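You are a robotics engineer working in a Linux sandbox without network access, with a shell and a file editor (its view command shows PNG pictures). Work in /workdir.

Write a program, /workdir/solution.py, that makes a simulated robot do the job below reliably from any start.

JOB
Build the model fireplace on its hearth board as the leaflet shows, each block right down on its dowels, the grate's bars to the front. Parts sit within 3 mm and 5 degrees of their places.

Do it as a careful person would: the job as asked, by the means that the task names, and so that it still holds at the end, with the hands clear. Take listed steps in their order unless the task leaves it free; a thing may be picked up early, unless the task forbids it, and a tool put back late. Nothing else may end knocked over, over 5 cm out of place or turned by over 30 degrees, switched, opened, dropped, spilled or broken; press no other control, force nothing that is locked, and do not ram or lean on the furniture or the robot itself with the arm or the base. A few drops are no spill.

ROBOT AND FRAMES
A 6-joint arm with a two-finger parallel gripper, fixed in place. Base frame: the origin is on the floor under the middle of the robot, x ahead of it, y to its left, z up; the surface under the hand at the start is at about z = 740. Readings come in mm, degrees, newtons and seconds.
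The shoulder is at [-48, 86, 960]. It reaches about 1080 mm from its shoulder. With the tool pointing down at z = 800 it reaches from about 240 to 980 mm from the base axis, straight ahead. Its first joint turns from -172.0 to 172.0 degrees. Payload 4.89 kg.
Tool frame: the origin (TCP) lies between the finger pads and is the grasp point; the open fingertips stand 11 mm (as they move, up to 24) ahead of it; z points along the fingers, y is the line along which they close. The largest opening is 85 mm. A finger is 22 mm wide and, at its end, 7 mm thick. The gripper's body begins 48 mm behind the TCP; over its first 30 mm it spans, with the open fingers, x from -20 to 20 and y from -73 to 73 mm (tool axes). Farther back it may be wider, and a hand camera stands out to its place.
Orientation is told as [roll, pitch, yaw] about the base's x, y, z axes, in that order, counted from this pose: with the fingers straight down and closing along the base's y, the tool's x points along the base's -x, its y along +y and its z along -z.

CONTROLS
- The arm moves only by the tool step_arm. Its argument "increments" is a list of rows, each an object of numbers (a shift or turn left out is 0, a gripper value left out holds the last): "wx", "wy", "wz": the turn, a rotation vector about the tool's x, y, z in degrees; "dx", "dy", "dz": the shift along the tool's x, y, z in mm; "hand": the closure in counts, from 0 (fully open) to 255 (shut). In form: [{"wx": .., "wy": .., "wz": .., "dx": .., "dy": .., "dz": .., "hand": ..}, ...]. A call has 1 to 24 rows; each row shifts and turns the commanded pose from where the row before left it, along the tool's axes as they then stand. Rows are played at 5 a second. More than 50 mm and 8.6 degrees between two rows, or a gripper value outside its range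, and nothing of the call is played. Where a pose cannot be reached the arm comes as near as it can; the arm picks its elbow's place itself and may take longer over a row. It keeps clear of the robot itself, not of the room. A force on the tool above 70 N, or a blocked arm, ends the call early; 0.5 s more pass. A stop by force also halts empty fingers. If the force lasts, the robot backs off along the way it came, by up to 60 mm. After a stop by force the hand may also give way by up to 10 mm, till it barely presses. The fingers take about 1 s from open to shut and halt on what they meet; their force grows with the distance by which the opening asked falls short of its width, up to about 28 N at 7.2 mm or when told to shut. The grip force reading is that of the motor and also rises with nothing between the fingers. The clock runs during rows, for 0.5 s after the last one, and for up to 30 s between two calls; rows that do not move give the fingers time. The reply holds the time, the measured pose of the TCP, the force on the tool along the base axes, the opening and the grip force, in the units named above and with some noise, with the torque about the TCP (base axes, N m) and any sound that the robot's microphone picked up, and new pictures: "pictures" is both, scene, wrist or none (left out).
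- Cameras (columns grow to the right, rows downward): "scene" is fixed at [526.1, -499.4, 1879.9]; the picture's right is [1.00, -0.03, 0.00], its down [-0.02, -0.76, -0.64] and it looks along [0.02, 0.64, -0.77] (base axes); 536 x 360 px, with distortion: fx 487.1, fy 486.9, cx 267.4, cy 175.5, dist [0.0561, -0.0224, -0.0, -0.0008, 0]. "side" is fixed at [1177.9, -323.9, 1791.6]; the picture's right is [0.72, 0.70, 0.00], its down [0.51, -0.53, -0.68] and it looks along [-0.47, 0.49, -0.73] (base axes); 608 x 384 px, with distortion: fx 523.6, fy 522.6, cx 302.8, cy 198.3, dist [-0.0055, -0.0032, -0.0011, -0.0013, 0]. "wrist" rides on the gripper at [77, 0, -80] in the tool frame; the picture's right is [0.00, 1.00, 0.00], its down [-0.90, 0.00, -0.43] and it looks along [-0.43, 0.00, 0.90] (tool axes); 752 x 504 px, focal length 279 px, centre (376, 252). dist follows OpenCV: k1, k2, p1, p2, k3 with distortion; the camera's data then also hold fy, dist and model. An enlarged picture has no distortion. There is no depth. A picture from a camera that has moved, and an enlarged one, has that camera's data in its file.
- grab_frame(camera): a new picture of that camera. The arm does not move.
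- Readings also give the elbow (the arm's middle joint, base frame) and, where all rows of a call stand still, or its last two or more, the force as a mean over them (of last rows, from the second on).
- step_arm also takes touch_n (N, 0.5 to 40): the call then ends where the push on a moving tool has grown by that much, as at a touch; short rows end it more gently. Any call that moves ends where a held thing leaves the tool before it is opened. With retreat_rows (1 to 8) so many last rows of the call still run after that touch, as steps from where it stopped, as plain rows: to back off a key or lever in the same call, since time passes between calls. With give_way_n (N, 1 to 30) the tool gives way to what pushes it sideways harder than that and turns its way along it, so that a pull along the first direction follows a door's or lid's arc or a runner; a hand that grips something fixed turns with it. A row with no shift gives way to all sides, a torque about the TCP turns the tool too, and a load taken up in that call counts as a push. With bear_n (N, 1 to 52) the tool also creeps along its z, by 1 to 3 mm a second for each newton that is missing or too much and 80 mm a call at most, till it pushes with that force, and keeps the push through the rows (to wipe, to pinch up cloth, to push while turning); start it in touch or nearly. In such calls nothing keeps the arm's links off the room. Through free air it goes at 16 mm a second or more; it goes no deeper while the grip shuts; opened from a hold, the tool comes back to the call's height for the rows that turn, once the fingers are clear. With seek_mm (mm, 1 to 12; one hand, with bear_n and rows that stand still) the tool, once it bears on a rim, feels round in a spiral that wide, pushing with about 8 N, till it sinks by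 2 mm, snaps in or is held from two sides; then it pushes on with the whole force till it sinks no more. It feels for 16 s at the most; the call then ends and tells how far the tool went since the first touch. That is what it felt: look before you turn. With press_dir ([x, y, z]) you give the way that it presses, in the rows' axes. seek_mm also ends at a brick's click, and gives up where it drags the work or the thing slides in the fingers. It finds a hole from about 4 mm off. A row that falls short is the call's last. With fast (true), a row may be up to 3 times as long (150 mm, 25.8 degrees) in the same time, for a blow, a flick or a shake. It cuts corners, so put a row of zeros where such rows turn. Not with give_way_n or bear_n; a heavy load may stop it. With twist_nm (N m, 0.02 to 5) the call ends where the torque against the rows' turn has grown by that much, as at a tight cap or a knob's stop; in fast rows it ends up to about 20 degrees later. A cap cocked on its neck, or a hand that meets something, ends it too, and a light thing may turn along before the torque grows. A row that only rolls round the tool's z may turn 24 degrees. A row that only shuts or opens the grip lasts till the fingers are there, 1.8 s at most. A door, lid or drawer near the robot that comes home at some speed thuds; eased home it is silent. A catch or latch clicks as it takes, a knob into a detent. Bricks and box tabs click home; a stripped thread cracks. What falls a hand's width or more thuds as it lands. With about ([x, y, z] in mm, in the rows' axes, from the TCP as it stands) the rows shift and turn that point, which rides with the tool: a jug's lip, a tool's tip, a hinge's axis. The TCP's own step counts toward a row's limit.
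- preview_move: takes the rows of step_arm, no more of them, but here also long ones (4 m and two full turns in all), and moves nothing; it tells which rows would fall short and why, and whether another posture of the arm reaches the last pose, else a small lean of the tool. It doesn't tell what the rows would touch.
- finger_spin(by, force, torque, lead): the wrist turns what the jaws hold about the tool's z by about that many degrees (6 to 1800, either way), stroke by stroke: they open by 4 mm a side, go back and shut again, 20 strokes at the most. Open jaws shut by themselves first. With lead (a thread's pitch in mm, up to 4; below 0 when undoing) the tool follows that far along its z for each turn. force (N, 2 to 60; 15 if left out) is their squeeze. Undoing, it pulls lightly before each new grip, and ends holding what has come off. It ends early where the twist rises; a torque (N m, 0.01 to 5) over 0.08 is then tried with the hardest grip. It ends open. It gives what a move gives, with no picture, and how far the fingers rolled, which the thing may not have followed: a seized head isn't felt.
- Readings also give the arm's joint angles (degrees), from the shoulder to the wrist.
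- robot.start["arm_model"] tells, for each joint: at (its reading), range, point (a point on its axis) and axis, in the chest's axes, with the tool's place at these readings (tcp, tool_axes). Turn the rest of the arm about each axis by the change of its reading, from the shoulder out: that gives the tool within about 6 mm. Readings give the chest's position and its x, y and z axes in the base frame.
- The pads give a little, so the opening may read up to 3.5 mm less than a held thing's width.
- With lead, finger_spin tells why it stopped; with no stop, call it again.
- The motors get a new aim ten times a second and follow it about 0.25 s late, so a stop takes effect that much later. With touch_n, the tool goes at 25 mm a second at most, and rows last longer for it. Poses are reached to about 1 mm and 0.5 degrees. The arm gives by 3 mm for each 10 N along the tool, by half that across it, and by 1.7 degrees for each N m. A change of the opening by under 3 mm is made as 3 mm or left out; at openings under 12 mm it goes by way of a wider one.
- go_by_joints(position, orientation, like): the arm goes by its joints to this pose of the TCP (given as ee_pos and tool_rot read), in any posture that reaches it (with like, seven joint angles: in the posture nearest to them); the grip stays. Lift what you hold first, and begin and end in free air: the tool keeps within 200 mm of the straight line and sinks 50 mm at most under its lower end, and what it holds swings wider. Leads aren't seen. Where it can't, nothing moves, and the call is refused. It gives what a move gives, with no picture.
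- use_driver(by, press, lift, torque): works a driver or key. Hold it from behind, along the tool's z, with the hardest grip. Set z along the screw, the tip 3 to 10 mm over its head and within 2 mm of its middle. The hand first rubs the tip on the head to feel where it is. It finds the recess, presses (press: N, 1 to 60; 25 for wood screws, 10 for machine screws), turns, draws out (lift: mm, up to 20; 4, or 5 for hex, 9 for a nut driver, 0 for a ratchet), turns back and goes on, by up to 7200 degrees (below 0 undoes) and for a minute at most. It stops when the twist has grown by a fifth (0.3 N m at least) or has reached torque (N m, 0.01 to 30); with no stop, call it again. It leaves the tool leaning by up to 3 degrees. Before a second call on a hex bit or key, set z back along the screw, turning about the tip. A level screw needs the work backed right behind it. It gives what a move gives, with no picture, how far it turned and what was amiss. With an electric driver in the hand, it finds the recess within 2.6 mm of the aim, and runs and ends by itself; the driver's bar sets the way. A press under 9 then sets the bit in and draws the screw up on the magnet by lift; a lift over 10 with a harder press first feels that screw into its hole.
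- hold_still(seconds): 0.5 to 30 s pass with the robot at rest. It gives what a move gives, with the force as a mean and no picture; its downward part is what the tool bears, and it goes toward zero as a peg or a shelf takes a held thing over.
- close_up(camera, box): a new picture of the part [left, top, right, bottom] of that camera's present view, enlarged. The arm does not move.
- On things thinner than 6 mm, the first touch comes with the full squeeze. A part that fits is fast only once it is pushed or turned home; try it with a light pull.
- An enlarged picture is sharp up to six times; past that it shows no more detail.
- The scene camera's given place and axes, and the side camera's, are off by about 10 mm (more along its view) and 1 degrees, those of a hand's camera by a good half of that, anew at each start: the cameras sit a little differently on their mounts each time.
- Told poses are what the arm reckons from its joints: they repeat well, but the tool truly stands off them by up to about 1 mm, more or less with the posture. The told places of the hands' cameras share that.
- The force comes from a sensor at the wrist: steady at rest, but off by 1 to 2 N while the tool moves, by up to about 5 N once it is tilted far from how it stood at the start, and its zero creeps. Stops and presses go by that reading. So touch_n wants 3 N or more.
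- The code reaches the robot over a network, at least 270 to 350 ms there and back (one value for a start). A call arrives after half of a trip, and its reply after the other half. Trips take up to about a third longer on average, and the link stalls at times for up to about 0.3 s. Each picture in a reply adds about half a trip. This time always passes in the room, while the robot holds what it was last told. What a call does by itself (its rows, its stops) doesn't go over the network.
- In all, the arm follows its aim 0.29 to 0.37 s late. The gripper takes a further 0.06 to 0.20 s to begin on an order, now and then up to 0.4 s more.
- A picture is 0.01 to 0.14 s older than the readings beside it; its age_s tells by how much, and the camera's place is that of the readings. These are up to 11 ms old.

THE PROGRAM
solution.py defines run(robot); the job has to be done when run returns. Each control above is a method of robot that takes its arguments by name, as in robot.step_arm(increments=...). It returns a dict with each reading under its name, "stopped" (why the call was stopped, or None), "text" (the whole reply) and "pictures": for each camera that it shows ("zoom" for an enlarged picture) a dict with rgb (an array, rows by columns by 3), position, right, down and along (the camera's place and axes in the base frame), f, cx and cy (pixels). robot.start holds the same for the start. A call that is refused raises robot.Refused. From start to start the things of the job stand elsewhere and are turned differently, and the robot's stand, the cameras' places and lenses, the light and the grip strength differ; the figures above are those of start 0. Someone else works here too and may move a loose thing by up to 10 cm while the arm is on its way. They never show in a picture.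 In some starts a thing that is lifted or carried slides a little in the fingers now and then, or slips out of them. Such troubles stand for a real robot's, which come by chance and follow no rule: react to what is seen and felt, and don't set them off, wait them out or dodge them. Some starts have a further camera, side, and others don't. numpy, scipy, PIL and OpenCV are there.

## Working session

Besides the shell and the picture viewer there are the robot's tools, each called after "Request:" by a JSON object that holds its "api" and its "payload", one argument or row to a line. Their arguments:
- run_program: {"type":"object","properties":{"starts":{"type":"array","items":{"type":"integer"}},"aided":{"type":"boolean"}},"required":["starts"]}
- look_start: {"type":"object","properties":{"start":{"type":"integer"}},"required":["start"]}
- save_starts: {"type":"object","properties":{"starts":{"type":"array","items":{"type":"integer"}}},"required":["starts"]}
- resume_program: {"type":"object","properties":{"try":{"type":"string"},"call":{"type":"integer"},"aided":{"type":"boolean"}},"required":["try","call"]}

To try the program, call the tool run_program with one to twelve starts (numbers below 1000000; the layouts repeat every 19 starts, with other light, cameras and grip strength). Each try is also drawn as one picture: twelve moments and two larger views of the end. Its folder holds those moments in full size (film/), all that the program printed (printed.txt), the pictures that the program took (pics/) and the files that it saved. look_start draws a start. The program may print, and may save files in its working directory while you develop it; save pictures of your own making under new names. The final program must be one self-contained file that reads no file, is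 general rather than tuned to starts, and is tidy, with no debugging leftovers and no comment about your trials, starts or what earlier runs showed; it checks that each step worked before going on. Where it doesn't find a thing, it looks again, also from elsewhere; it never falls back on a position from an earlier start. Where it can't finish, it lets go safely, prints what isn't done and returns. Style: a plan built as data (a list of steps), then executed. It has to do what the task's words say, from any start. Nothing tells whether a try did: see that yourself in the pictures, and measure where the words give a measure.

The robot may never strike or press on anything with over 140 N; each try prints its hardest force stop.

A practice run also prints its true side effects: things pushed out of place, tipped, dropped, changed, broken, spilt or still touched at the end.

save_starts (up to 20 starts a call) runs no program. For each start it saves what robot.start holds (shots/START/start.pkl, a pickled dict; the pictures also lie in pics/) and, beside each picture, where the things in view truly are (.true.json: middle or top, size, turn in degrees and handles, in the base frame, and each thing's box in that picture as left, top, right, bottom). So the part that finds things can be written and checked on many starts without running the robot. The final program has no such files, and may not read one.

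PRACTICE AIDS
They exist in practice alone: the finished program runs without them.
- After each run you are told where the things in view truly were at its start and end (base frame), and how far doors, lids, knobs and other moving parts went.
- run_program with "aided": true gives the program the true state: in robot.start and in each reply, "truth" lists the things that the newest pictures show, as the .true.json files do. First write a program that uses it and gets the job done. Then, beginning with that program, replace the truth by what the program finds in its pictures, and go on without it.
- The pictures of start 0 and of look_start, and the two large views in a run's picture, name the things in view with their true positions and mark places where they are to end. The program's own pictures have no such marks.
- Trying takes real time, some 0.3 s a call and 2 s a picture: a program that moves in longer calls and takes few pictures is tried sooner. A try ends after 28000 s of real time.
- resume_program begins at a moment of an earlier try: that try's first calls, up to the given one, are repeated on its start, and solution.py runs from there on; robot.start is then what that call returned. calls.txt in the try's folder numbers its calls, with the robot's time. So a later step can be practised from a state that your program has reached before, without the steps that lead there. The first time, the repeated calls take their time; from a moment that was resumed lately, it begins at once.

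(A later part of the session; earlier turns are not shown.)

View /workdir/tmp/a.png

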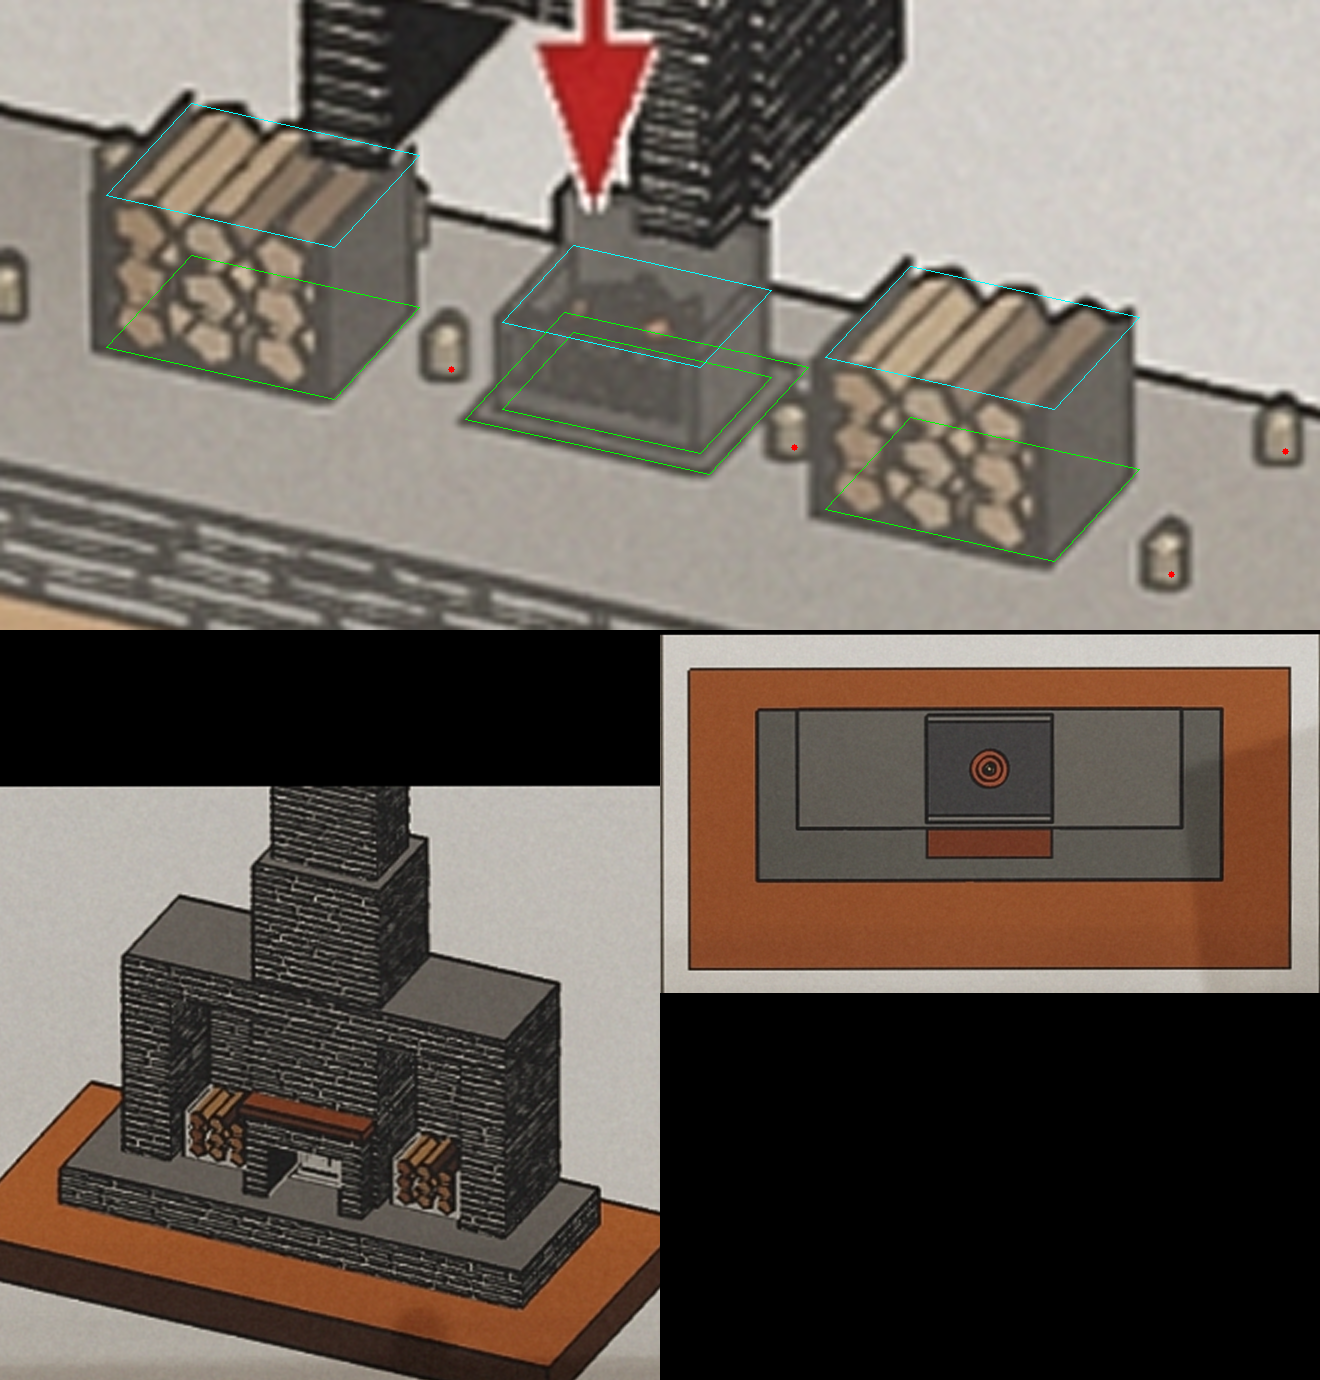

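```bash
cd /workdir
python3 -c "
import cv2,numpy as np,pickle
g=lambda n:cv2.resize(pickle.load(open(f'runs/006_start0/{n}.pkl','rb'))['rgb'][...,::-1],(536,360))
cv2.imwrite('tmp/a2.png',np.vstack([np.hstack([g('grip0'),g('grip1'),g('grip2')]),np.hstack([g('under'),g('held'),g('under')*0])]))
"
```

```text
(no output)
```

View /workdir/tmp/a2.png

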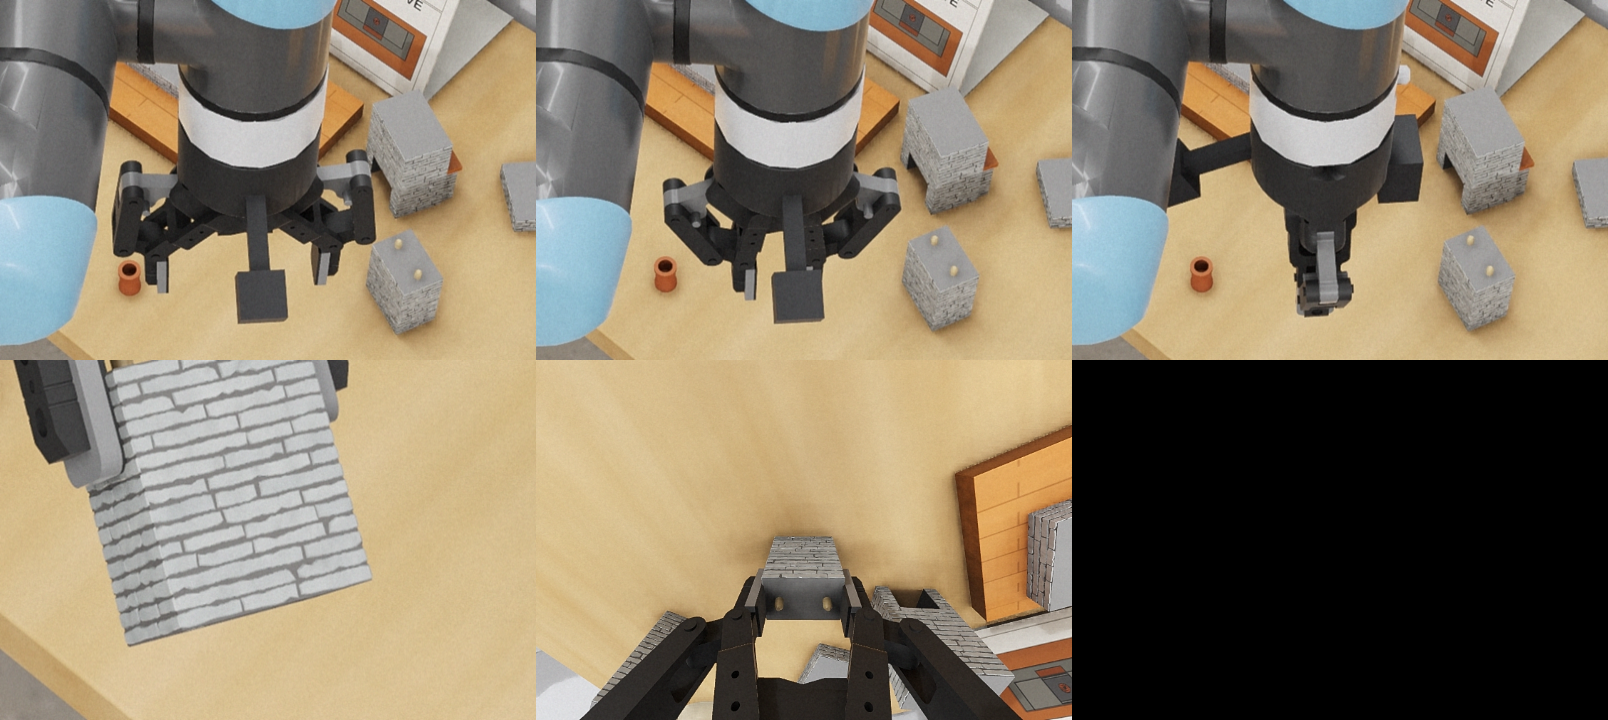

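```bash
cd /workdir; mkdir -p src
cat > build.sh <<'E'
#!/bin/sh
cat src/[0-9]*.py $1 > solution.py && python3 -m py_compile solution.py
E
chmod +x build.sh
cat > src/00_head.py <<'E'
"""Build the model fireplace on its hearth board, in the order of the leaflet.

Lengths are in mm and angles in degrees; a pose is a 4 x 4 matrix. Everything is found
with the wrist camera, whose mount is first calibrated on the hearth board.
"""
import itertools
from dataclasses import dataclass, field

import cv2
import numpy as np
from scipy import ndimage
from scipy.optimize import least_squares
from scipy.spatial.transform import Rotation


class Trouble(Exception):
    """A step did not go as it should."""


class Dropped(Trouble):
    """The held part has left the fingers."""


E
cat > src/10_geom.py <<'E'
# ---------------------------------------------------------------- geometry

def pose(x=0.0, y=0.0, z=0.0, rx=0.0, ry=0.0, rz=0.0):
    """A shift and a rotation vector as a pose."""
    t = np.eye(4)
    t[:3, :3] = cv2.Rodrigues(np.radians([float(rx), float(ry), float(rz)]))[0]
    t[:3, 3] = x, y, z
    return t


def numbers(t):
    """The shift and the rotation vector of a pose."""
    return np.r_[t[:3, 3], Rotation.from_matrix(t[:3, :3]).as_rotvec(degrees=True)]


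def inverse(t):
    back = np.eye(4)
    back[:3, :3] = t[:3, :3].T
    back[:3, 3] = -t[:3, :3].T @ t[:3, 3]
    return back


def apply(t, points):
    return np.asarray(points, float) @ t[:3, :3].T + t[:3, 3]


def moved(t, shift):
    """The pose shifted along the base axes."""
    t = t.copy()
    t[:3, 3] += shift
    return t


def raised(t, height):
    return moved(t, [0.0, 0.0, height])


def heading(vector):
    return float(np.degrees(np.arctan2(vector[1], vector[0])))


def wrapped(angle):
    return (angle + 180.0) % 360.0 - 180.0


def unit(vector):
    return vector / np.maximum(np.linalg.norm(vector, axis=-1, keepdims=True), 1e-9)


def apart(a, b):
    """The distance and the angle between two poses."""
    d = numbers(inverse(a) @ b)
    return float(np.linalg.norm(d[:3])), float(np.linalg.norm(d[3:]))


def box(x0, x1, y0, y1, z0, z1):
    return np.array([[x0, y0, z0], [x1, y1, z1]], float)


def block(length, width, height):
    return box(-length / 2, length / 2, -width / 2, width / 2, 0, height)


def corners(b):
    return np.array(list(itertools.product(*b.T)))


def skin(b, spacing):
    """Points all over the faces of a box."""
    axes = [np.linspace(lo, hi, max(2, int(np.ceil((hi - lo) / spacing)) + 1)) for lo, hi in b.T]
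    points = np.stack(np.meshgrid(*axes), -1).reshape(-1, 3)
    return points[((points == b[0]) | (points == b[1])).any(1)]


def box_distance(b, points):
    """How far points lie outside a box; negative within it."""
    d = np.maximum(b[0] - points, points - b[1])
    return np.linalg.norm(np.maximum(d, 0), axis=-1) + np.minimum(d.max(-1), 0)


DOWN = np.diag([-1.0, 1.0, -1.0, 1.0])


def tool_pose(position, yaw, pitch=0.0, roll=0.0):
    """Fingers down and the camera facing along yaw; pitch swings the fingers that way."""
    return pose(*position, rz=yaw) @ pose(ry=-pitch) @ pose(rx=roll) @ DOWN


def tool_angles(t):
    """The yaw, pitch and roll that tool_pose takes."""
    roll, pitch, yaw = Rotation.from_matrix((t @ DOWN)[:3, :3]).as_euler("xyz", degrees=True)
    return np.array([yaw, -pitch, roll])


E
cat > src/30_arm.py <<'E'
# ---------------------------------------------------------------- the arm

OPEN = 85.2
CAMERA = np.array([76.0, 0.0, -81.0])


def tip_length(width):
    """How far the fingertips stand ahead of the TCP at an opening."""
    return float(np.interp(width, [0, 18, 35, 45, 55, 65, 75, OPEN],
                           [24.0, 24.3, 23.2, 21.9, 20.0, 17.7, 14.7, 11.0]))


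class Kinematics:
    """Closed-form posture of the arm, with its lengths taken from the robot's own model."""

    def __init__(self, start):
        model = start["arm_model"]
        points = np.array(model["point"]) + start["chest position"]
        across = np.array(model["axis"][1])

        def span(a, b):
            return np.linalg.norm(np.cross(points[a] - points[b], across))

        self.origin = points[0]
        self.upper, self.fore, self.link = span(1, 3), span(3, 4), span(4, 6)
        self.offset = (points[5] - points[0]) @ across
        self.tool = (np.array(start["ee_pos"]) - points[5]) @ np.array(model["axis"][6])
        self.link = np.linalg.norm(np.cross(points[5] - points[4], across))
        self.link = max(self.link, abs((points[6] - points[4]) @ np.array(model["axis"][5])))
        self.roll_limit = model["range"][6][1] - 3.0

    def posture(self, t):
        """The last joint's angle and the places of the wrist and elbow; None if out of reach."""
        wrist = t[:3, 3] - self.tool * t[:3, 2]
        rel = wrist - self.origin
        radius = np.hypot(rel[0], rel[1])
        if radius < 2 * self.offset:
            return None
        turn = np.arctan2(rel[1], rel[0]) - np.arcsin(self.offset / radius)
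        across = np.array([-np.sin(turn), np.cos(turn), 0.0])
        if abs(across @ t[:3, 2]) > 0.87:
            return None
        link = unit(np.cross(t[:3, 2], across))
        knuckle = wrist - self.link * link
        reach = knuckle - self.offset * across - self.origin
        length = np.linalg.norm(reach)
        roll = np.degrees(np.arctan2(link @ t[:3, 1], -link @ t[:3, 0]))
        if not 280 < length < self.upper + self.fore - 5 or abs(roll) > self.roll_limit:
            return None
        along = (self.upper ** 2 - self.fore ** 2 + length ** 2) / (2 * length)
        elbow = self.origin + (along * reach + np.sqrt(self.upper ** 2 - along ** 2)
                               * np.cross(reach, across)) / length
        return dict(turn=np.degrees(turn), roll=roll, wrist=wrist, knuckle=knuckle,
                    across=across, elbow=elbow, forearm=self.origin + reach)

    def sweep(self, a, b, step=40.0, turn=7.5):
        """Poses from a to b, turning the way that the last joint allows; None if out of reach."""
        ends = [self.posture(a), self.posture(b)]
        if ends[1] is None:
            return None
        first, last = tool_angles(a), tool_angles(b)
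        change = wrapped(last - first)
        if ends[0] is not None:
            wanted = (ends[1]["turn"] - ends[1]["roll"]) - (ends[0]["turn"] - ends[0]["roll"])
            change[0] = wanted + wrapped(change[0] - wanted)
        shift = b[:3, 3] - a[:3, 3]
        count = int(max(np.linalg.norm(shift) / step, np.abs(change).sum() / turn)) + 1
        path = [tool_pose(a[:3, 3] + shift * k / count, *(first + change * k / count))
                for k in range(1, count + 1)]
        return path if all(self.posture(t) for t in path) else None


class Arm:
    """Turns poses into rows, and keeps track of the commanded pose and of the grip."""

    def __init__(self, robot):
        self.robot = robot
        self.kinematics = Kinematics(robot.start)
        self.reading = robot.start
        self.aim = self.at
        self.holding = False

    @property
    def at(self):
        roll, pitch, yaw = self.reading["tool_rot"]
        return tool_pose(self.reading["ee_pos"], yaw, -pitch, roll)

    @property
    def width(self):
        return self.reading["width"]

    def _call(self, rows, **options):
        try:
            self.reading = self.robot.step_arm(increments=rows, **options)
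        except self.robot.Refused as refusal:
            raise Trouble(f"a move was refused: {refusal}") from refusal
        return self.reading["stopped"]

    def play(self, path, **options):
        """Go through the poses. Returns why the arm stopped early, or None."""
        for first in range(0, len(path), 24):
            chunk = path[first:first + 24]
            steps = [numbers(inverse(a) @ b) for a, b in zip([self.aim] + chunk, chunk)]
            travel = sum(np.linalg.norm(s[:3]) for s in steps)
            rows = [dict(zip(("dx", "dy", "dz", "wx", "wy", "wz"), map(float, s))) for s in steps]
            stopped = self._call(rows, **options)
            if stopped or apart(chunk[-1], self.at)[0] > 12:
                self.aim = self.at
                return stopped or "the arm fell short"
            drift = numbers(inverse(chunk[-1]) @ self.at)
            self.aim = chunk[-1] @ pose(*(drift * min(0.4, travel / 300)))
        return None

    def line(self, target, step=40.0):
        path = self.kinematics.sweep(self.aim, target, step)
        if path is None:
            raise Trouble("a pose is out of reach")
        return path

    def follow(self, path):
        """Go through poses in free air."""
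        stopped = self.play(path)
        if stopped:
            raise Trouble(stopped)

    def go(self, target, step=40.0):
        self.follow(self.line(target, step))

    def set_width(self, width):
        counts = int(np.clip(round((OPEN - width) * 255 / OPEN), 0, 255))
        self._call([dict(hand=counts)])


E
cat > tmp/collect.py <<'E'
import pickle
def run(robot):
    arm=Arm(robot); k=arm.kinematics; print(k.__dict__, k.posture(arm.at), robot.start['joint angles'])
    def snap(name,box=None):
        r=robot.close_up(camera='wrist',box=box) if box else robot.grab_frame(camera='wrist')
        pic=list(r['pictures'].values())[0]; pic['at']=arm.at; pickle.dump(pic,open(name+'.pkl','wb'))
    b=[t for t in robot.start['truth'] if t['name']=='hearth board'][0]; c=np.array(b['centre'])
    pickle.dump(robot.start['truth'],open('truth.pkl','wb'))
    arm.go(raised(arm.at,1100-arm.at[2,3]))
    for j,az in enumerate((0,30,60)):
        arm.go(tool_pose([560*np.cos(np.radians(az)),560*np.sin(np.radians(az)),1100],az)); snap(f'fan{j}')
    u=np.array([.7071,-.7071,0]); v=np.array([.7071,.7071,0])
    def reach(p,yaw,pitch):
        p=np.array(p,float)
        while k.posture(tool_pose(p,yaw,pitch)) is None or k.posture(tool_pose(p+unit(p*[1,1,0])*15,yaw,pitch)) is None: p[:2]*=0.99
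        return tool_pose(p,yaw,pitch)
    j=0
    for du,yaw in [(-330,135),(-170,135),(-10,135),(10,-45),(170,-45),(330,-45),(460,-45)]:
        p=c+u*du+v*20; p[2]=1085
        arm.go(reach(p,yaw,0)); snap(f'sur{j}',[125,0,627,336]); j+=1
        print(np.round(apart(arm.aim,arm.at),2),k.posture(arm.at)['roll'],arm.reading['joint angles'])
    for j,(yaw,pitch,roll,dist) in enumerate([(0,-12,0,230),(80,0,0,220),(0,22,0,220),(-80,0,0,220),(0,0,20,230),(0,0,-20,230)]):
        t=tool_pose([0,0,0],45+yaw,pitch,roll); look=t[:3,:3]@np.array([-0.2,0,0.98])
        t=moved(t,c+[0,0,15]-look*dist-t[:3,:3]@CAMERA)
        arm.go(t); snap(f'cal{j}',[125,0,627,336])
E
./build.sh tmp/collect.py
```

```text
(no output)
```

Request:
{"api": "run_program", "payload": {
  "starts": [0,1,3,6,7,9,11,17],
  "aided": true
}}

```text
start 0: the program ran to its end; ended at 61 s after 34 calls; force stops 0; side effects: none; picture: runs/007_start0/film.png
truly, at the start (base frame, mm): hearth board middle [591.0, 389.0, 762.0], turned -44.0 degrees; log rack middle [330.0, 663.0, 751.0], turned 171.0 degrees; brick pier middle [273.0, 636.0, 782.0], turned 40.0 degrees; log rack middle [420.0, 360.0, 751.0], turned -128.0 degrees; brick pier middle [862.0, 95.0, 782.0], turned 170.0 degrees; fire grate middle [247.0, 515.0, 750.0], turned -63.0 degrees; chimney breast middle [763.0, 281.0, 779.0], turned 107.0 degrees; brick wall panel middle [440.0, 720.0, 779.0], turned -37.0 degrees; brick lintel middle [921.0, 257.0, 751.0], turned 1.0 degrees; wide chimney block middle [371.0, 580.0, 771.0], turned 170.0 degrees; slim chimney block middle [739.0, 173.0, 772.0], turned -69.0 degrees; chimney coping middle [465.0, 534.0, 749.0], turned -44.0 degrees; chimney pot middle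 [539.0, 200.0, 751.0], turned 52.0 degrees; leaflet middle [682.0, 543.0, 885.0], turned -47.0 degrees; door lever middle [-130.0, 609.0, 1021.0], turned to -0.0 degrees (shut 0.0, open 40.0)
truly, at the end (base frame, mm): hearth board middle [591.0, 389.0, 762.0], turned -44.0 degrees; log rack middle [330.0, 663.0, 751.0], turned 171.0 degrees; brick pier middle [273.0, 636.0, 782.0], turned 40.0 degrees; log rack middle [420.0, 360.0, 751.0], turned -128.0 degrees; brick pier middle [862.0, 95.0, 782.0], turned 170.0 degrees; fire grate middle [247.0, 515.0, 750.0], turned -63.0 degrees; chimney breast middle [763.0, 281.0, 779.0], turned 107.0 degrees; brick wall panel middle [440.0, 720.0, 779.0], turned -37.0 degrees; brick lintel middle [921.0, 257.0, 751.0], turned 1.0 degrees; wide chimney block middle [371.0, 580.0, 771.0], turned 170.0 degrees; slim chimney block middle [739.0, 173.0, 772.0], turned -69.0 degrees; chimney coping middle [465.0, 534.0, 749.0], turned -44.0 degrees; chimney pot middle [539.0, 200.0, 751.0], turned 52.0 degrees; leaflet middle [682.0, 543.0, 885.0], turned -47.0 degrees
truly, parts that move: door lever turns from 0 (shut) to 40 (open) degrees: -0 at the start, -0 to -0 on the way, -0 at the end
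{'origin': array([6.010e+01, 1.000e-01, 9.599e+02]), 'upper': np.float64(424.99436521741404), 'fore': np.float64(391.9214868355758), 'link': np.float64(100.09773000000004), 'offset': np.float64(133.97797000000003), 'tool': np.float64(241.9358900000001), 'roll_limit': 172.0} {'turn': np.float64(51.33415215631997), 'roll': np.float64(51.23415215631998), 'wrist': array([ 305.     ,  520.6    , 1308.43589]), 'knuckle': array([ 242.46120491,  442.44339657, 1308.43589   ]), 'across': array([-0.78080296,  0.62477736,  0.        ]), 'elbow': array([ 106.14738306,   57.64679238, 1378.45491356]), 'forearm': array([ 347.07159986,  358.73699471, 1308.43589   ])} [51.3, 10.0, 0.0, 90.3, 100.3, 90.0, 51.3]
[0.86 0.22] -82.0036046779614 [52.8, 28.7, 0.0, 62.1, 90.7, 89.7, -82.0]
[0.81 0.13] -95.47614952355403 [39.3, 23.4, 0.0, 69.9, 93.3, 89.9, -95.5]
[0.52 0.17] -109.01421986439878 [25.8, 23.8, 0.0, 69.4, 93.1, 89.8, -109.0]
[1.37 0.54] 69.43072085845205 [24.4, 24.3, 0.0, 68.7, 93.3, 90.4, 69.4]
[0.91 0.15] 57.22365472172855 [12.3, 30.9, 0.0, 58.6, 89.7, 90.0, 57.2]
[0.57 0.15] 47.50546592343305 [2.6, 44.4, 0.0, 36.2, 80.9, 90.1, 47.5]
[0.58 0.2 ] 40.62642266775591 [-4.3, 50.1, 0.0, 25.8, 76.3, 90.0, 40.6]

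start 1: the program ran to its end; ended at 58 s after 34 calls; force stops 0; side effects: none; picture: runs/007_start1/film.png
truly, at the start (base frame, mm): hearth board middle [628.0, 223.0, 762.0], turned -42.0 degrees; log rack middle [467.0, 344.0, 751.0], turned -130.0 degrees; brick pier middle [488.0, 128.0, 782.0], turned 67.0 degrees; log rack middle [570.0, 121.0, 751.0], turned -163.0 degrees; brick pier middle [689.0, 18.0, 782.0], turned 170.0 degrees; fire grate middle [465.0, 410.0, 750.0], turned -65.0 degrees; chimney breast middle [741.0, -41.0, 779.0], turned 165.0 degrees; brick wall panel middle [584.0, 527.0, 779.0], turned -42.0 degrees; brick lintel middle [965.0, 27.0, 751.0], turned -17.0 degrees; wide chimney block middle [409.0, 276.0, 771.0], turned -169.0 degrees; slim chimney block middle [876.0, -45.0, 772.0], turned -89.0 degrees; chimney coping middle [398.0, 382.0, 749.0], turned -118.0 degrees; chimney pot middle [663.0, -102.0, 751.0], turned 36.0 degrees
truly, at the end (base frame, mm): hearth board middle [628.0, 223.0, 762.0], turned -42.0 degrees; log rack middle [467.0, 344.0, 751.0], turned -130.0 degrees; brick pier middle [488.0, 128.0, 782.0], turned 67.0 degrees; log rack middle [570.0, 121.0, 751.0], turned -163.0 degrees; brick pier middle [689.0, 18.0, 782.0], turned 170.0 degrees; fire grate middle [465.0, 410.0, 750.0], turned -65.0 degrees; chimney breast middle [741.0, -41.0, 779.0], turned 165.0 degrees; brick wall panel middle [584.0, 527.0, 779.0], turned -42.0 degrees; brick lintel middle [965.0, 27.0, 751.0], turned -17.0 degrees; wide chimney block middle [409.0, 276.0, 771.0], turned -169.0 degrees; slim chimney block middle [876.0, -45.0, 772.0], turned -89.0 degrees; chimney coping middle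 [398.0, 382.0, 749.0], turned -118.0 degrees; chimney pot middle [663.0, -102.0, 751.0], turned 36.0 degrees; leaflet middle [785.0, 313.0, 885.0], turned -45.0 degrees
{'origin': array([ 6.000e+01, -1.000e-01,  9.599e+02]), 'upper': np.float64(425.0251082881599), 'fore': np.float64(391.9912462997189), 'link': np.float64(100.02051000000003), 'offset': np.float64(133.98794999999998), 'tool': np.float64(241.83850000000004), 'roll_limit': 172.0} {'turn': np.float64(-33.07941022575803), 'roll': np.float64(-33.07935823268919), 'wrist': array([ 450.37791305,  -94.47791241, 1280.53776332]), 'knuckle': array([ 366.56948088,  -39.88678886, 1280.29621014]), 'across': array([0.54580088, 0.83791491, 0.        ]), 'elbow': array([ -25.82122895,   55.8022188 , 1372.39969851]), 'forearm': array([ 293.43873936, -152.15728984, 1280.29621014])} [-33.1, -13.9, 0.0, 117.5, 103.7, 90.0, -33.1]
[0.29 0.15] -94.98659131808579 [40.1, 10.9, 0.0, 86.6, 97.6, 89.8, -95.0]
[0.43 0.08] -110.70740754530466 [24.4, 10.8, 0.0, 86.5, 97.3, 89.9, -110.7]
[0.49 0.08] -124.48113359071466 [10.6, 16.5, 0.0, 79.3, 95.8, 90.0, -124.4]
[1.11 0.2 ] 53.8232212517301 [9.0, 17.4, 0.0, 78.1, 95.6, 90.0, 53.8]
[0.44 0.13] 43.37115619341272 [-1.4, 29.2, 0.0, 61.2, 90.3, 89.9, 43.4]
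[0.81 0.13] 35.55100679627969 [-9.2, 49.4, 0.0, 27.2, 76.6, 89.9, 35.6]
[0.45 0.24] 30.237411697894952 [-15.1, 50.4, 0.0, 25.3, 75.7, 89.9, 30.2]

start 3: the program ran to its end; ended at 58 s after 34 calls; force stops 0; side effects: none; picture: runs/007_start3/film.png
truly, at the start (base frame, mm): hearth board middle [691.0, 308.0, 762.0], turned 113.0 degrees; log rack middle [443.0, 697.0, 751.0], turned -51.0 degrees; brick pier middle [437.0, 559.0, 782.0], turned 161.0 degrees; log rack middle [899.0, 122.0, 751.0], turned 18.0 degrees; brick pier middle [890.0, 42.0, 782.0], turned -170.0 degrees; fire grate middle [476.0, 501.0, 750.0], turned 171.0 degrees; chimney breast middle [762.0, 80.0, 779.0], turned -134.0 degrees; brick wall panel middle [590.0, 650.0, 779.0], turned -35.0 degrees; brick lintel middle [1086.0, 211.0, 751.0], turned -43.0 degrees; wide chimney block middle [586.0, 510.0, 771.0], turned -21.0 degrees; slim chimney block middle [950.0, 190.0, 772.0], turned -134.0 degrees; chimney coping middle [376.0, 602.0, 749.0], turned 166.0 degrees; chimney pot middle [1042.0, 165.0, 751.0], turned -98.0 degrees
truly, at the end (base frame, mm): hearth board middle [691.0, 308.0, 762.0], turned 113.0 degrees; log rack middle [443.0, 697.0, 751.0], turned -51.0 degrees; brick pier middle [437.0, 559.0, 782.0], turned 161.0 degrees; log rack middle [899.0, 122.0, 751.0], turned 18.0 degrees; brick pier middle [890.0, 42.0, 782.0], turned -170.0 degrees; fire grate middle [476.0, 501.0, 750.0], turned 171.0 degrees; chimney breast middle [762.0, 80.0, 779.0], turned -134.0 degrees; brick wall panel middle [590.0, 650.0, 779.0], turned -35.0 degrees; brick lintel middle [1086.0, 211.0, 751.0], turned -43.0 degrees; wide chimney block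 middle [586.0, 510.0, 771.0], turned -21.0 degrees; slim chimney block middle [950.0, 190.0, 772.0], turned -134.0 degrees; chimney coping middle [376.0, 602.0, 749.0], turned 166.0 degrees; chimney pot middle [1042.0, 165.0, 751.0], turned -98.0 degrees; leaflet middle [855.0, 467.0, 885.0], turned -51.0 degrees
truly, parts that move: door lever turns from 0 (shut) to 40 (open) degrees: -0 at the start, -0 to -0 on the way, -0 at the end
{'origin': array([ 60.1,   0. , 960. ]), 'upper': np.float64(425.0493005388593), 'fore': np.float64(392.0116816016468), 'link': np.float64(100.01375), 'offset': np.float64(134.04511), 'tool': np.float64(242.07428000000002), 'roll_limit': 172.0} {'turn': np.float64(-4.687195500483511), 'roll': np.float64(-4.687195500483511), 'wrist': array([ 628.4    ,   87.9    , 1233.97428]), 'knuckle': array([ 528.72072862,   96.07270133, 1233.97428   ]), 'across': array([0.08171578, 0.99665567, 0.        ]), 'elbow': array([ 153.10137667,   -7.62518089, 1374.68000728]), 'forearm': array([ 517.76712826,  -37.52411807, 1233.97428   ])} [-4.7, 12.7, 0.0, 98.3, 111.0, 90.0, -4.7]
[0.37 0.22] -92.82014579859104 [42.2, 26.2, 0.0, 65.8, 91.7, 89.7, -92.8]
[0.33 0.15] -106.0554025541378 [28.9, 25.2, 0.0, 67.3, 92.7, 89.9, -106.1]
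[0.54 0.15] -118.38495075512311 [16.5, 30.1, 0.0, 60.0, 90.2, 89.9, -118.4]
[0.5  0.37] 59.8775673296628 [15.2, 31.4, 0.0, 57.9, 89.1, 90.2, 59.9]
[0.41 0.25] 49.79956345155684 [5.1, 43.9, 0.0, 37.1, 80.8, 90.2, 49.8]
[0.56 0.1 ] 41.52877703022205 [-3.6, 50.9, 0.0, 24.3, 75.1, 90.0, 41.5]
[0.73 0.12] 35.49332529364772 [-9.6, 50.5, 0.0, 25.4, 75.7, 90.0, 35.5]

start 6: the program ran to its end; ended at 56 s after 34 calls; force stops 0; side effects: none; picture: runs/007_start6/film.png
truly, at the start (base frame, mm): hearth board middle [520.0, 302.0, 762.0], turned -43.0 degrees; log rack middle [401.0, 512.0, 751.0], turned 67.0 degrees; brick pier middle [286.0, 326.0, 782.0], turned -105.0 degrees; log rack middle [390.0, 244.0, 751.0], turned 150.0 degrees; brick pier middle [472.0, 144.0, 782.0], turned -39.0 degrees; fire grate middle [347.0, 381.0, 750.0], turned -84.0 degrees; chimney breast middle [661.0, 132.0, 779.0], turned -47.0 degrees; brick wall panel middle [430.0, 640.0, 779.0], turned -73.0 degrees; brick lintel middle [743.0, -102.0, 751.0], turned -86.0 degrees; wide chimney block middle [305.0, 463.0, 771.0], turned 67.0 degrees; slim chimney block middle [836.0, 7.0, 772.0], turned -139.0 degrees; chimney coping middle [178.0, 455.0, 749.0], turned 6.0 degrees; chimney pot middle [533.0, 47.0, 751.0], turned 59.0 degrees
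truly, at the end (base frame, mm): hearth board middle [520.0, 302.0, 762.0], turned -43.0 degrees; log rack middle [401.0, 512.0, 751.0], turned 67.0 degrees; brick pier middle [286.0, 326.0, 782.0], turned -105.0 degrees; log rack middle [390.0, 244.0, 751.0], turned 150.0 degrees; brick pier middle [472.0, 144.0, 782.0], turned -39.0 degrees; fire grate middle [347.0, 381.0, 750.0], turned -84.0 degrees; chimney breast middle [661.0, 132.0, 779.0], turned -47.0 degrees; brick wall panel middle [430.0, 640.0, 779.0], turned -73.0 degrees; brick lintel middle [743.0, -102.0, 751.0], turned -86.0 degrees; wide chimney block middle [305.0, 463.0, 771.0], turned 67.0 degrees; slim chimney block middle [836.0, 7.0, 772.0], turned -139.0 degrees; chimney coping middle [178.0, 455.0, 749.0], turned 6.0 degrees; chimney pot middle [533.0, 47.0, 751.0], turned 59.0 degrees; leaflet middle [706.0, 375.0, 885.0], turned -43.0 degrees
{'origin': array([6.02e+01, 1.00e-01, 9.60e+02]), 'upper': np.float64(424.9559782164398), 'fore': np.float64(391.9475283391734), 'link': np.float64(100.02420000000008), 'offset': np.float64(133.94688000000002), 'tool': np.float64(242.1818999999999), 'roll_limit': 172.0} {'turn': np.float64(-20.80264831707351), 'roll': np.float64(-20.80264831707351), 'wrist': array([ 568.7   ,  -49.8   , 1319.3819]), 'knuckle': array([ 475.19645145,  -14.27638823, 1319.3819    ]), 'across': array([0.35515017, 0.93480926, 0.        ]), 'elbow': array([  66.38502092,   -2.24979619, 1384.90446855]), 'forearm': array([ 427.62519406, -139.49117222, 1319.3819    ])} [-20.8, 0.9, 0.0, 98.7, 99.7, 90.0, -20.8]
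[0.83 0.24] -81.4883226824891 [53.5, 13.1, 0.0, 83.8, 96.6, 90.1, -81.5]
[0.47 0.2 ] -97.84855316329347 [37.0, 7.6, 0.0, 90.5, 98.3, 89.9, -97.8]
[0.24 0.13] -113.9177939041118 [21.0, 8.5, 0.0, 89.4, 98.1, 89.9, -113.9]
[0.56 0.41] 63.994066789975065 [19.2, 9.3, 0.0, 88.3, 97.3, 90.0, 64.0]
[0.23 0.19] 50.57693774437592 [5.9, 16.5, 0.0, 79.4, 96.0, 90.1, 50.6]
[0.31 0.13] 40.84151843383989 [-4.2, 29.3, 0.0, 61.2, 90.4, 89.9, 40.9]
[0.85 0.08] 34.78295805133976 [-10.3, 45.3, 0.0, 34.5, 79.7, 90.0, 34.8]

start 7: the program crashed; ended at 36 s after 22 calls; force stops 0; side effects: none; picture: runs/007_start7/film.png
truly, at the start (base frame, mm): hearth board middle [755.0, 382.0, 762.0], turned -48.0 degrees; log rack middle [734.0, 221.0, 751.0], turned -107.0 degrees; brick pier middle [477.0, 680.0, 782.0], turned 144.0 degrees; log rack middle [639.0, 224.0, 751.0], turned -153.0 degrees; brick pier middle [882.0, 142.0, 782.0], turned -169.0 degrees; fire grate middle [418.0, 492.0, 750.0], turned -77.0 degrees; chimney breast middle [769.0, 150.0, 779.0], turned 47.0 degrees; brick wall panel middle [631.0, 689.0, 779.0], turned -18.0 degrees; brick lintel middle [1063.0, 196.0, 751.0], turned 41.0 degrees; wide chimney block middle [532.0, 566.0, 771.0], turned -96.0 degrees; slim chimney block middle [943.0, 48.0, 772.0], turned 37.0 degrees; chimney coping middle [376.0, 698.0, 749.0], turned -103.0 degrees; chimney pot middle [1082.0, 5.0, 751.0], turned 140.0 degrees
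truly, at the end (base frame, mm): hearth board middle [755.0, 382.0, 762.0], turned -48.0 degrees; log rack middle [734.0, 221.0, 751.0], turned -107.0 degrees; brick pier middle [477.0, 680.0, 782.0], turned 144.0 degrees; log rack middle [639.0, 224.0, 751.0], turned -153.0 degrees; brick pier middle [882.0, 142.0, 782.0], turned -169.0 degrees; fire grate middle [418.0, 492.0, 750.0], turned -77.0 degrees; chimney breast middle [769.0, 150.0, 779.0], turned 47.0 degrees; brick wall panel middle [631.0, 689.0, 779.0], turned -18.0 degrees; brick lintel middle [1063.0, 196.0, 751.0], turned 41.0 degrees; wide chimney block middle [532.0, 566.0, 771.0], turned -96.0 degrees; slim chimney block middle [943.0, 48.0, 772.0], turned 37.0 degrees; chimney coping middle [376.0, 698.0, 749.0], turned -103.0 degrees; chimney pot middle [1082.0, 5.0, 751.0], turned 140.0 degrees
truly, parts that move: door lever turns from 0 (shut) to 40 (open) degrees: -0 at the start, -0 to -0 on the way, -0 at the end
{'origin': array([ 5.990e+01, -1.000e-01,  9.599e+02]), 'upper': np.float64(425.00865280953417), 'fore': np.float64(392.05254549358824), 'link': np.float64(100.00862999999994), 'offset': np.float64(134.03387), 'tool': np.float64(241.78165999999996), 'roll_limit': 172.0} {'turn': np.float64(-39.165558275937066), 'roll': np.float64(-39.165558275937066), 'wrist': array([ 561.6    , -235.9    , 1247.78166]), 'knuckle': array([ 484.06088145, -172.73821434, 1247.78166   ]), 'across': array([0.63156335, 0.77532428, 0.        ]), 'elbow': array([ 113.06690988,  -43.40868121, 1379.3400944 ]), 'forearm': array([ 399.41000113, -276.65792743, 1247.78166   ])} [-39.2, 9.3, 0.0, 100.3, 109.6, 90.0, -39.2]
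[0.19 0.22] -92.04422877321552 [43.2, 43.1, 0.0, 38.5, 81.3, 90.0, -92.0]
[0.31 0.15] -103.70579213559719 [31.4, 41.9, 0.0, 40.6, 82.3, 89.9, -103.7]
[0.37 0.25] -114.78812021540632 [20.3, 47.3, 0.0, 31.1, 78.8, 89.8, -114.8]
[1.16 0.3 ] 63.8773817367238 [19.1, 49.9, 0.0, 26.4, 76.1, 90.1, 63.9]
[0.8  0.17] 53.97206481876678 [9.2, 51.2, 0.0, 23.9, 75.0, 90.1, 54.0]
[0.69 0.17] 45.23971798340381 [0.4, 49.3, 0.0, 27.5, 76.7, 90.1, 45.2]
[1.01 0.34] 39.63083594012542 [-5.6, 50.7, 0.0, 25.1, 75.7, 89.6, 39.6]
Traceback (most recent call last):
  File "solution.py", line 275, in run
    arm.go(t); snap(f'cal{j}',[125,0,627,336])
    ~~~~~~^^^
  File "solution.py", line 244, in go
    self.follow(self.line(target, step))
                ~~~~~~~~~^^^^^^^^^^^^^^
  File "solution.py", line 234, in line
    raise Trouble("a pose is out of reach")
<run_path>.Trouble: a pose is out of reach

start 9: the program ran to its end; ended at 57 s after 34 calls; force stops 0; side effects: none; picture: runs/007_start9/film.png
truly, at the start (base frame, mm): hearth board middle [548.0, 393.0, 762.0], turned -46.0 degrees; log rack middle [375.0, 522.0, 751.0], turned -45.0 degrees; brick pier middle [480.0, 682.0, 782.0], turned -116.0 degrees; log rack middle [712.0, 150.0, 751.0], turned -164.0 degrees; brick pier middle [858.0, 267.0, 782.0], turned -158.0 degrees; fire grate middle [289.0, 425.0, 750.0], turned 60.0 degrees; chimney breast middle [524.0, 229.0, 779.0], turned -144.0 degrees; brick wall panel middle [510.0, 744.0, 779.0], turned -48.0 degrees; brick lintel middle [810.0, 191.0, 751.0], turned -32.0 degrees; wide chimney block middle [357.0, 598.0, 771.0], turned -26.0 degrees; slim chimney block middle [649.0, 220.0, 772.0], turned -163.0 degrees; chimney coping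 middle [351.0, 389.0, 749.0], turned -96.0 degrees; chimney pot middle [794.0, 47.0, 751.0], turned -21.0 degrees; leaflet middle [687.0, 503.0, 885.0], turned -43.0 degrees
truly, at the end (base frame, mm): hearth board middle [548.0, 393.0, 762.0], turned -46.0 degrees; log rack middle [375.0, 522.0, 751.0], turned -45.0 degrees; brick pier middle [480.0, 682.0, 782.0], turned -116.0 degrees; log rack middle [712.0, 150.0, 751.0], turned -164.0 degrees; brick pier middle [858.0, 267.0, 782.0], turned -158.0 degrees; fire grate middle [289.0, 425.0, 750.0], turned 60.0 degrees; chimney breast middle [524.0, 229.0, 779.0], turned -144.0 degrees; brick wall panel middle [510.0, 744.0, 779.0], turned -48.0 degrees; brick lintel middle [810.0, 191.0, 751.0], turned -32.0 degrees; wide chimney block middle [357.0, 598.0, 771.0], turned -26.0 degrees; slim chimney block middle [649.0, 220.0, 772.0], turned -163.0 degrees; chimney coping middle [351.0, 389.0, 749.0], turned -96.0 degrees; chimney pot middle [794.0, 47.0, 751.0], turned -21.0 degrees; leaflet middle [687.0, 503.0, 885.0], turned -43.0 degrees
truly, parts that move: door lever turns from 0 (shut) to 40 (open) degrees: -0 at the start, -0 to -0 on the way, -0 at the end
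{'origin': array([ 59.8,   0. , 960. ]), 'upper': np.float64(424.98848690411), 'fore': np.float64(392.0337634448689), 'link': np.float64(100.02425999999998), 'offset': np.float64(133.96868999999998), 'tool': np.float64(241.8659400000002), 'roll_limit': 172.0} {'turn': np.float64(37.975478901502335), 'roll': np.float64(37.97547890150233), 'wrist': array([ 344.9    ,  392.5    , 1328.96594]), 'knuckle': array([ 266.05345962,  330.95265514, 1328.96594   ]), 'across': array([-0.61532417,  0.78827417,  0.        ]), 'elbow': array([  42.56546175,  -13.45322272, 1384.42572435]), 'forearm': array([ 348.48763272,  225.34859743, 1328.96594   ])} [38.0, -3.0, 0.0, 101.1, 98.2, 90.0, 38.0]
[0.37 0.12] -78.92588888649166 [56.1, 26.6, 0.0, 65.3, 91.8, 90.0, -78.9]
[0.24 0.15] -92.8057380963298 [42.1, 20.2, 0.0, 74.4, 94.6, 89.8, -92.8]
[0.63 0.13] -107.03753180410186 [27.9, 19.2, 0.0, 75.8, 95.2, 90.0, -107.0]
[0.9  0.17] 71.331641425529 [26.2, 19.8, 0.0, 74.9, 94.7, 90.1, 71.3]
[0.47 0.08] 58.553169716664506 [13.5, 25.2, 0.0, 67.2, 92.4, 90.0, 58.5]
[0.89 0.08] 48.16760692280363 [3.1, 36.5, 0.0, 49.5, 86.0, 90.0, 48.1]
[0.69 0.09] 41.31671774323193 [-3.8, 49.0, 0.0, 27.9, 76.8, 90.1, 41.3]

start 11: the program ran to its end; ended at 56 s after 34 calls; force stops 0; side effects: none; picture: runs/007_start11/film.png
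truly, at the start (base frame, mm): hearth board middle [620.0, 259.0, 762.0], turned 141.0 degrees; log rack middle [480.0, 214.0, 751.0], turned 161.0 degrees; brick pier middle [438.0, 559.0, 782.0], turned 142.0 degrees; log rack middle [665.0, 53.0, 751.0], turned -22.0 degrees; brick pier middle [834.0, -94.0, 782.0], turned 18.0 degrees; fire grate middle [439.0, 278.0, 750.0], turned 42.0 degrees; chimney breast middle [519.0, 138.0, 779.0], turned 113.0 degrees; brick wall panel middle [521.0, 477.0, 779.0], turned -40.0 degrees; brick lintel middle [1013.0, 80.0, 751.0], turned -137.0 degrees; wide chimney block middle [445.0, 452.0, 771.0], turned -39.0 degrees; slim chimney block middle [886.0, 57.0, 772.0], turned 87.0 degrees; chimney coping middle [535.0, 567.0, 749.0], turned -105.0 degrees; chimney pot middle [833.0, 167.0, 751.0], turned 166.0 degrees
truly, at the end (base frame, mm): hearth board middle [620.0, 259.0, 762.0], turned 141.0 degrees; log rack middle [480.0, 214.0, 751.0], turned 161.0 degrees; brick pier middle [438.0, 559.0, 782.0], turned 142.0 degrees; log rack middle [665.0, 53.0, 751.0], turned -22.0 degrees; brick pier middle [834.0, -94.0, 782.0], turned 18.0 degrees; fire grate middle [439.0, 278.0, 750.0], turned 42.0 degrees; chimney breast middle [519.0, 138.0, 779.0], turned 113.0 degrees; brick wall panel middle [521.0, 477.0, 779.0], turned -40.0 degrees; brick lintel middle [1013.0, 80.0, 751.0], turned -137.0 degrees; wide chimney block middle [445.0, 452.0, 771.0], turned -39.0 degrees; slim chimney block middle [886.0, 57.0, 772.0], turned 87.0 degrees; chimney coping middle [535.0, 567.0, 749.0], turned -105.0 degrees; chimney pot middle [833.0, 167.0, 751.0], turned 166.0 degrees; leaflet middle [802.0, 351.0, 885.0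], turned -43.0 degrees; glue bottle middle [431.0, 714.0, 827.0], turned -35.0 degrees
truly, parts that move: door lever turns from 0 (shut) to 40 (open) degrees: -0 at the start, -0 to -0 on the way, -0 at the end
{'origin': array([ 6.0e+01, -1.0e-01,  9.6e+02]), 'upper': np.float64(424.9783938742421), 'fore': np.float64(391.9650656266913), 'link': np.float64(100.08309999999997), 'offset': np.float64(133.97586), 'tool': np.float64(241.88995999999986), 'roll_limit': 172.0} {'turn': np.float64(-36.89421212345346), 'roll': np.float64(-36.99421212345346), 'wrist': array([ 584.9    , -226.6    , 1331.08996]), 'knuckle': array([ 504.85901043, -166.51616778, 1331.08996   ]), 'across': array([0.60033944, 0.79974531, 0.        ]), 'elbow': array([ 113.3762326 ,  -40.16757814, 1379.70489899]), 'forearm': array([ 424.42801765, -273.66273312, 1331.08996   ])} [-36.9, 9.0, 0.0, 88.1, 97.1, 90.0, -37.0]
[1.   0.15] -91.69295009637081 [43.2, 14.4, 0.0, 82.0, 96.6, 89.8, -91.7]
[0.31 0.19] -106.92487024606092 [28.1, 12.9, 0.0, 84.0, 97.2, 90.0, -107.0]
[0.31 0.2 ] -121.1280013518465 [14.0, 17.3, 0.0, 78.4, 95.9, 89.8, -121.1]
[0.67 0.32] 57.5375609821015 [12.5, 18.7, 0.0, 76.3, 94.8, 90.1, 57.5]
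[0.6  0.22] 46.50910355935462 [1.6, 29.4, 0.0, 61.0, 90.0, 90.0, 46.5]
[0.88 0.18] 38.219391011225134 [-6.7, 47.7, 0.0, 30.2, 77.6, 90.1, 38.2]
[0.68 0.22] 32.05717733137462 [-12.8, 49.8, 0.0, 26.5, 76.5, 89.8, 32.0]

start 17: the program ran to its end; ended at 59 s after 34 calls; force stops 0; side effects: none; picture: runs/007_start17/film.png
truly, at the start (base frame, mm): hearth board middle [629.0, 431.0, 762.0], turned -53.0 degrees; log rack middle [394.0, 371.0, 751.0], turned 138.0 degrees; brick pier middle [478.0, 618.0, 782.0], turned 64.0 degrees; log rack middle [785.0, 16.0, 751.0], turned 154.0 degrees; brick pier middle [777.0, 113.0, 782.0], turned -4.0 degrees; fire grate middle [294.0, 622.0, 750.0], turned -133.0 degrees; chimney breast middle [531.0, 312.0, 779.0], turned -12.0 degrees; brick wall panel middle [399.0, 722.0, 779.0], turned -48.0 degrees; brick lintel middle [870.0, 238.0, 751.0], turned 129.0 degrees; wide chimney block middle [383.0, 640.0, 771.0], turned 79.0 degrees; slim chimney block middle [854.0, 91.0, 772.0], turned 121.0 degrees; chimney coping middle [311.0, 725.0, 749.0], turned 100.0 degrees; chimney pot middle [566.0, 239.0, 751.0], turned -156.0 degrees; leaflet middle [734.0, 565.0, 885.0], turned -45.0 degrees
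truly, at the end (base frame, mm): hearth board middle [629.0, 431.0, 762.0], turned -53.0 degrees; log rack middle [394.0, 371.0, 751.0], turned 138.0 degrees; brick pier middle [478.0, 618.0, 782.0], turned 64.0 degrees; log rack middle [785.0, 16.0, 751.0], turned 154.0 degrees; brick pier middle [777.0, 113.0, 782.0], turned -4.0 degrees; fire grate middle [294.0, 622.0, 750.0], turned -133.0 degrees; chimney breast middle [531.0, 312.0, 779.0], turned -12.0 degrees; brick wall panel middle [399.0, 722.0, 779.0], turned -48.0 degrees; brick lintel middle [870.0, 238.0, 751.0], turned 129.0 degrees; wide chimney block middle [383.0, 640.0, 771.0], turned 79.0 degrees; slim chimney block middle [854.0, 91.0, 772.0], turned 121.0 degrees; chimney coping middle [311.0, 725.0, 749.0], turned 100.0 degrees; chimney pot middle [566.0, 239.0, 751.0], turned -156.0 degrees; leaflet middle [734.0, 565.0, 885.0], turned -45.0 degrees
truly, parts that move: door lever turns from 0 (shut) to 40 (open) degrees: -0 at the start, -0 to -0 on the way, -0 at the end
{'origin': array([ 60.2,   0. , 960.2]), 'upper': np.float64(425.0156038625981), 'fore': np.float64(391.9702977361561), 'link': np.float64(100.01088999999999), 'offset': np.float64(133.99135), 'tool': np.float64(242.28034000000028), 'roll_limit': 172.0} {'turn': np.float64(26.16545593224016), 'roll': np.float64(26.16545593224016), 'wrist': array([ 450.4    ,  341.     , 1321.38034]), 'knuckle': array([ 360.63778657,  296.89871703, 1321.38034   ]), 'across': array([-0.44096481,  0.89752439,  0.        ]), 'elbow': array([  72.58392692,    6.08437609, 1384.99157507]), 'forearm': array([ 419.72325658,  176.63821184, 1321.38034   ])} [26.1, 1.8, 0.0, 97.5, 99.4, 90.0, 26.1]
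[0.24 0.08] -82.39524882997891 [52.6, 37.8, 0.0, 47.7, 85.5, 90.0, -82.4]
[0.35 0.06] -94.86134732204988 [40.1, 32.2, 0.0, 56.7, 89.0, 89.9, -94.9]
[0.14 0.06] -107.4407759338046 [27.6, 32.5, 0.0, 56.3, 88.8, 89.9, -107.4]
[0.63 0.14] 71.04335040034428 [26.1, 33.0, 0.0, 55.3, 88.3, 90.0, 71.0]
[0.6 0.1] 59.75266166368788 [14.8, 40.2, 0.0, 43.4, 83.5, 89.9, 59.7]
[0.54 0.08] 50.114507654853334 [5.2, 50.0, 0.0, 26.1, 76.0, 90.0, 50.1]
[0.79 0.09] 43.03660287869047 [-1.9, 49.3, 0.0, 27.3, 76.5, 90.0, 43.0]
```

```bash
cd /workdir
python3 -c "
import cv2,numpy as np,pickle
g=lambda s,n:cv2.resize(pickle.load(open(f'runs/007_start{s}/{n}.pkl','rb'))['rgb'][...,::-1],(450,302),interpolation=cv2.INTER_AREA)
cv2.imwrite('tmp/a.png',np.vstack([np.hstack([g(s,n) for n in ('fan1','sur0','sur3','sur6')]) for s in (3,11,17)]))
"
```

```text
(no output)
```

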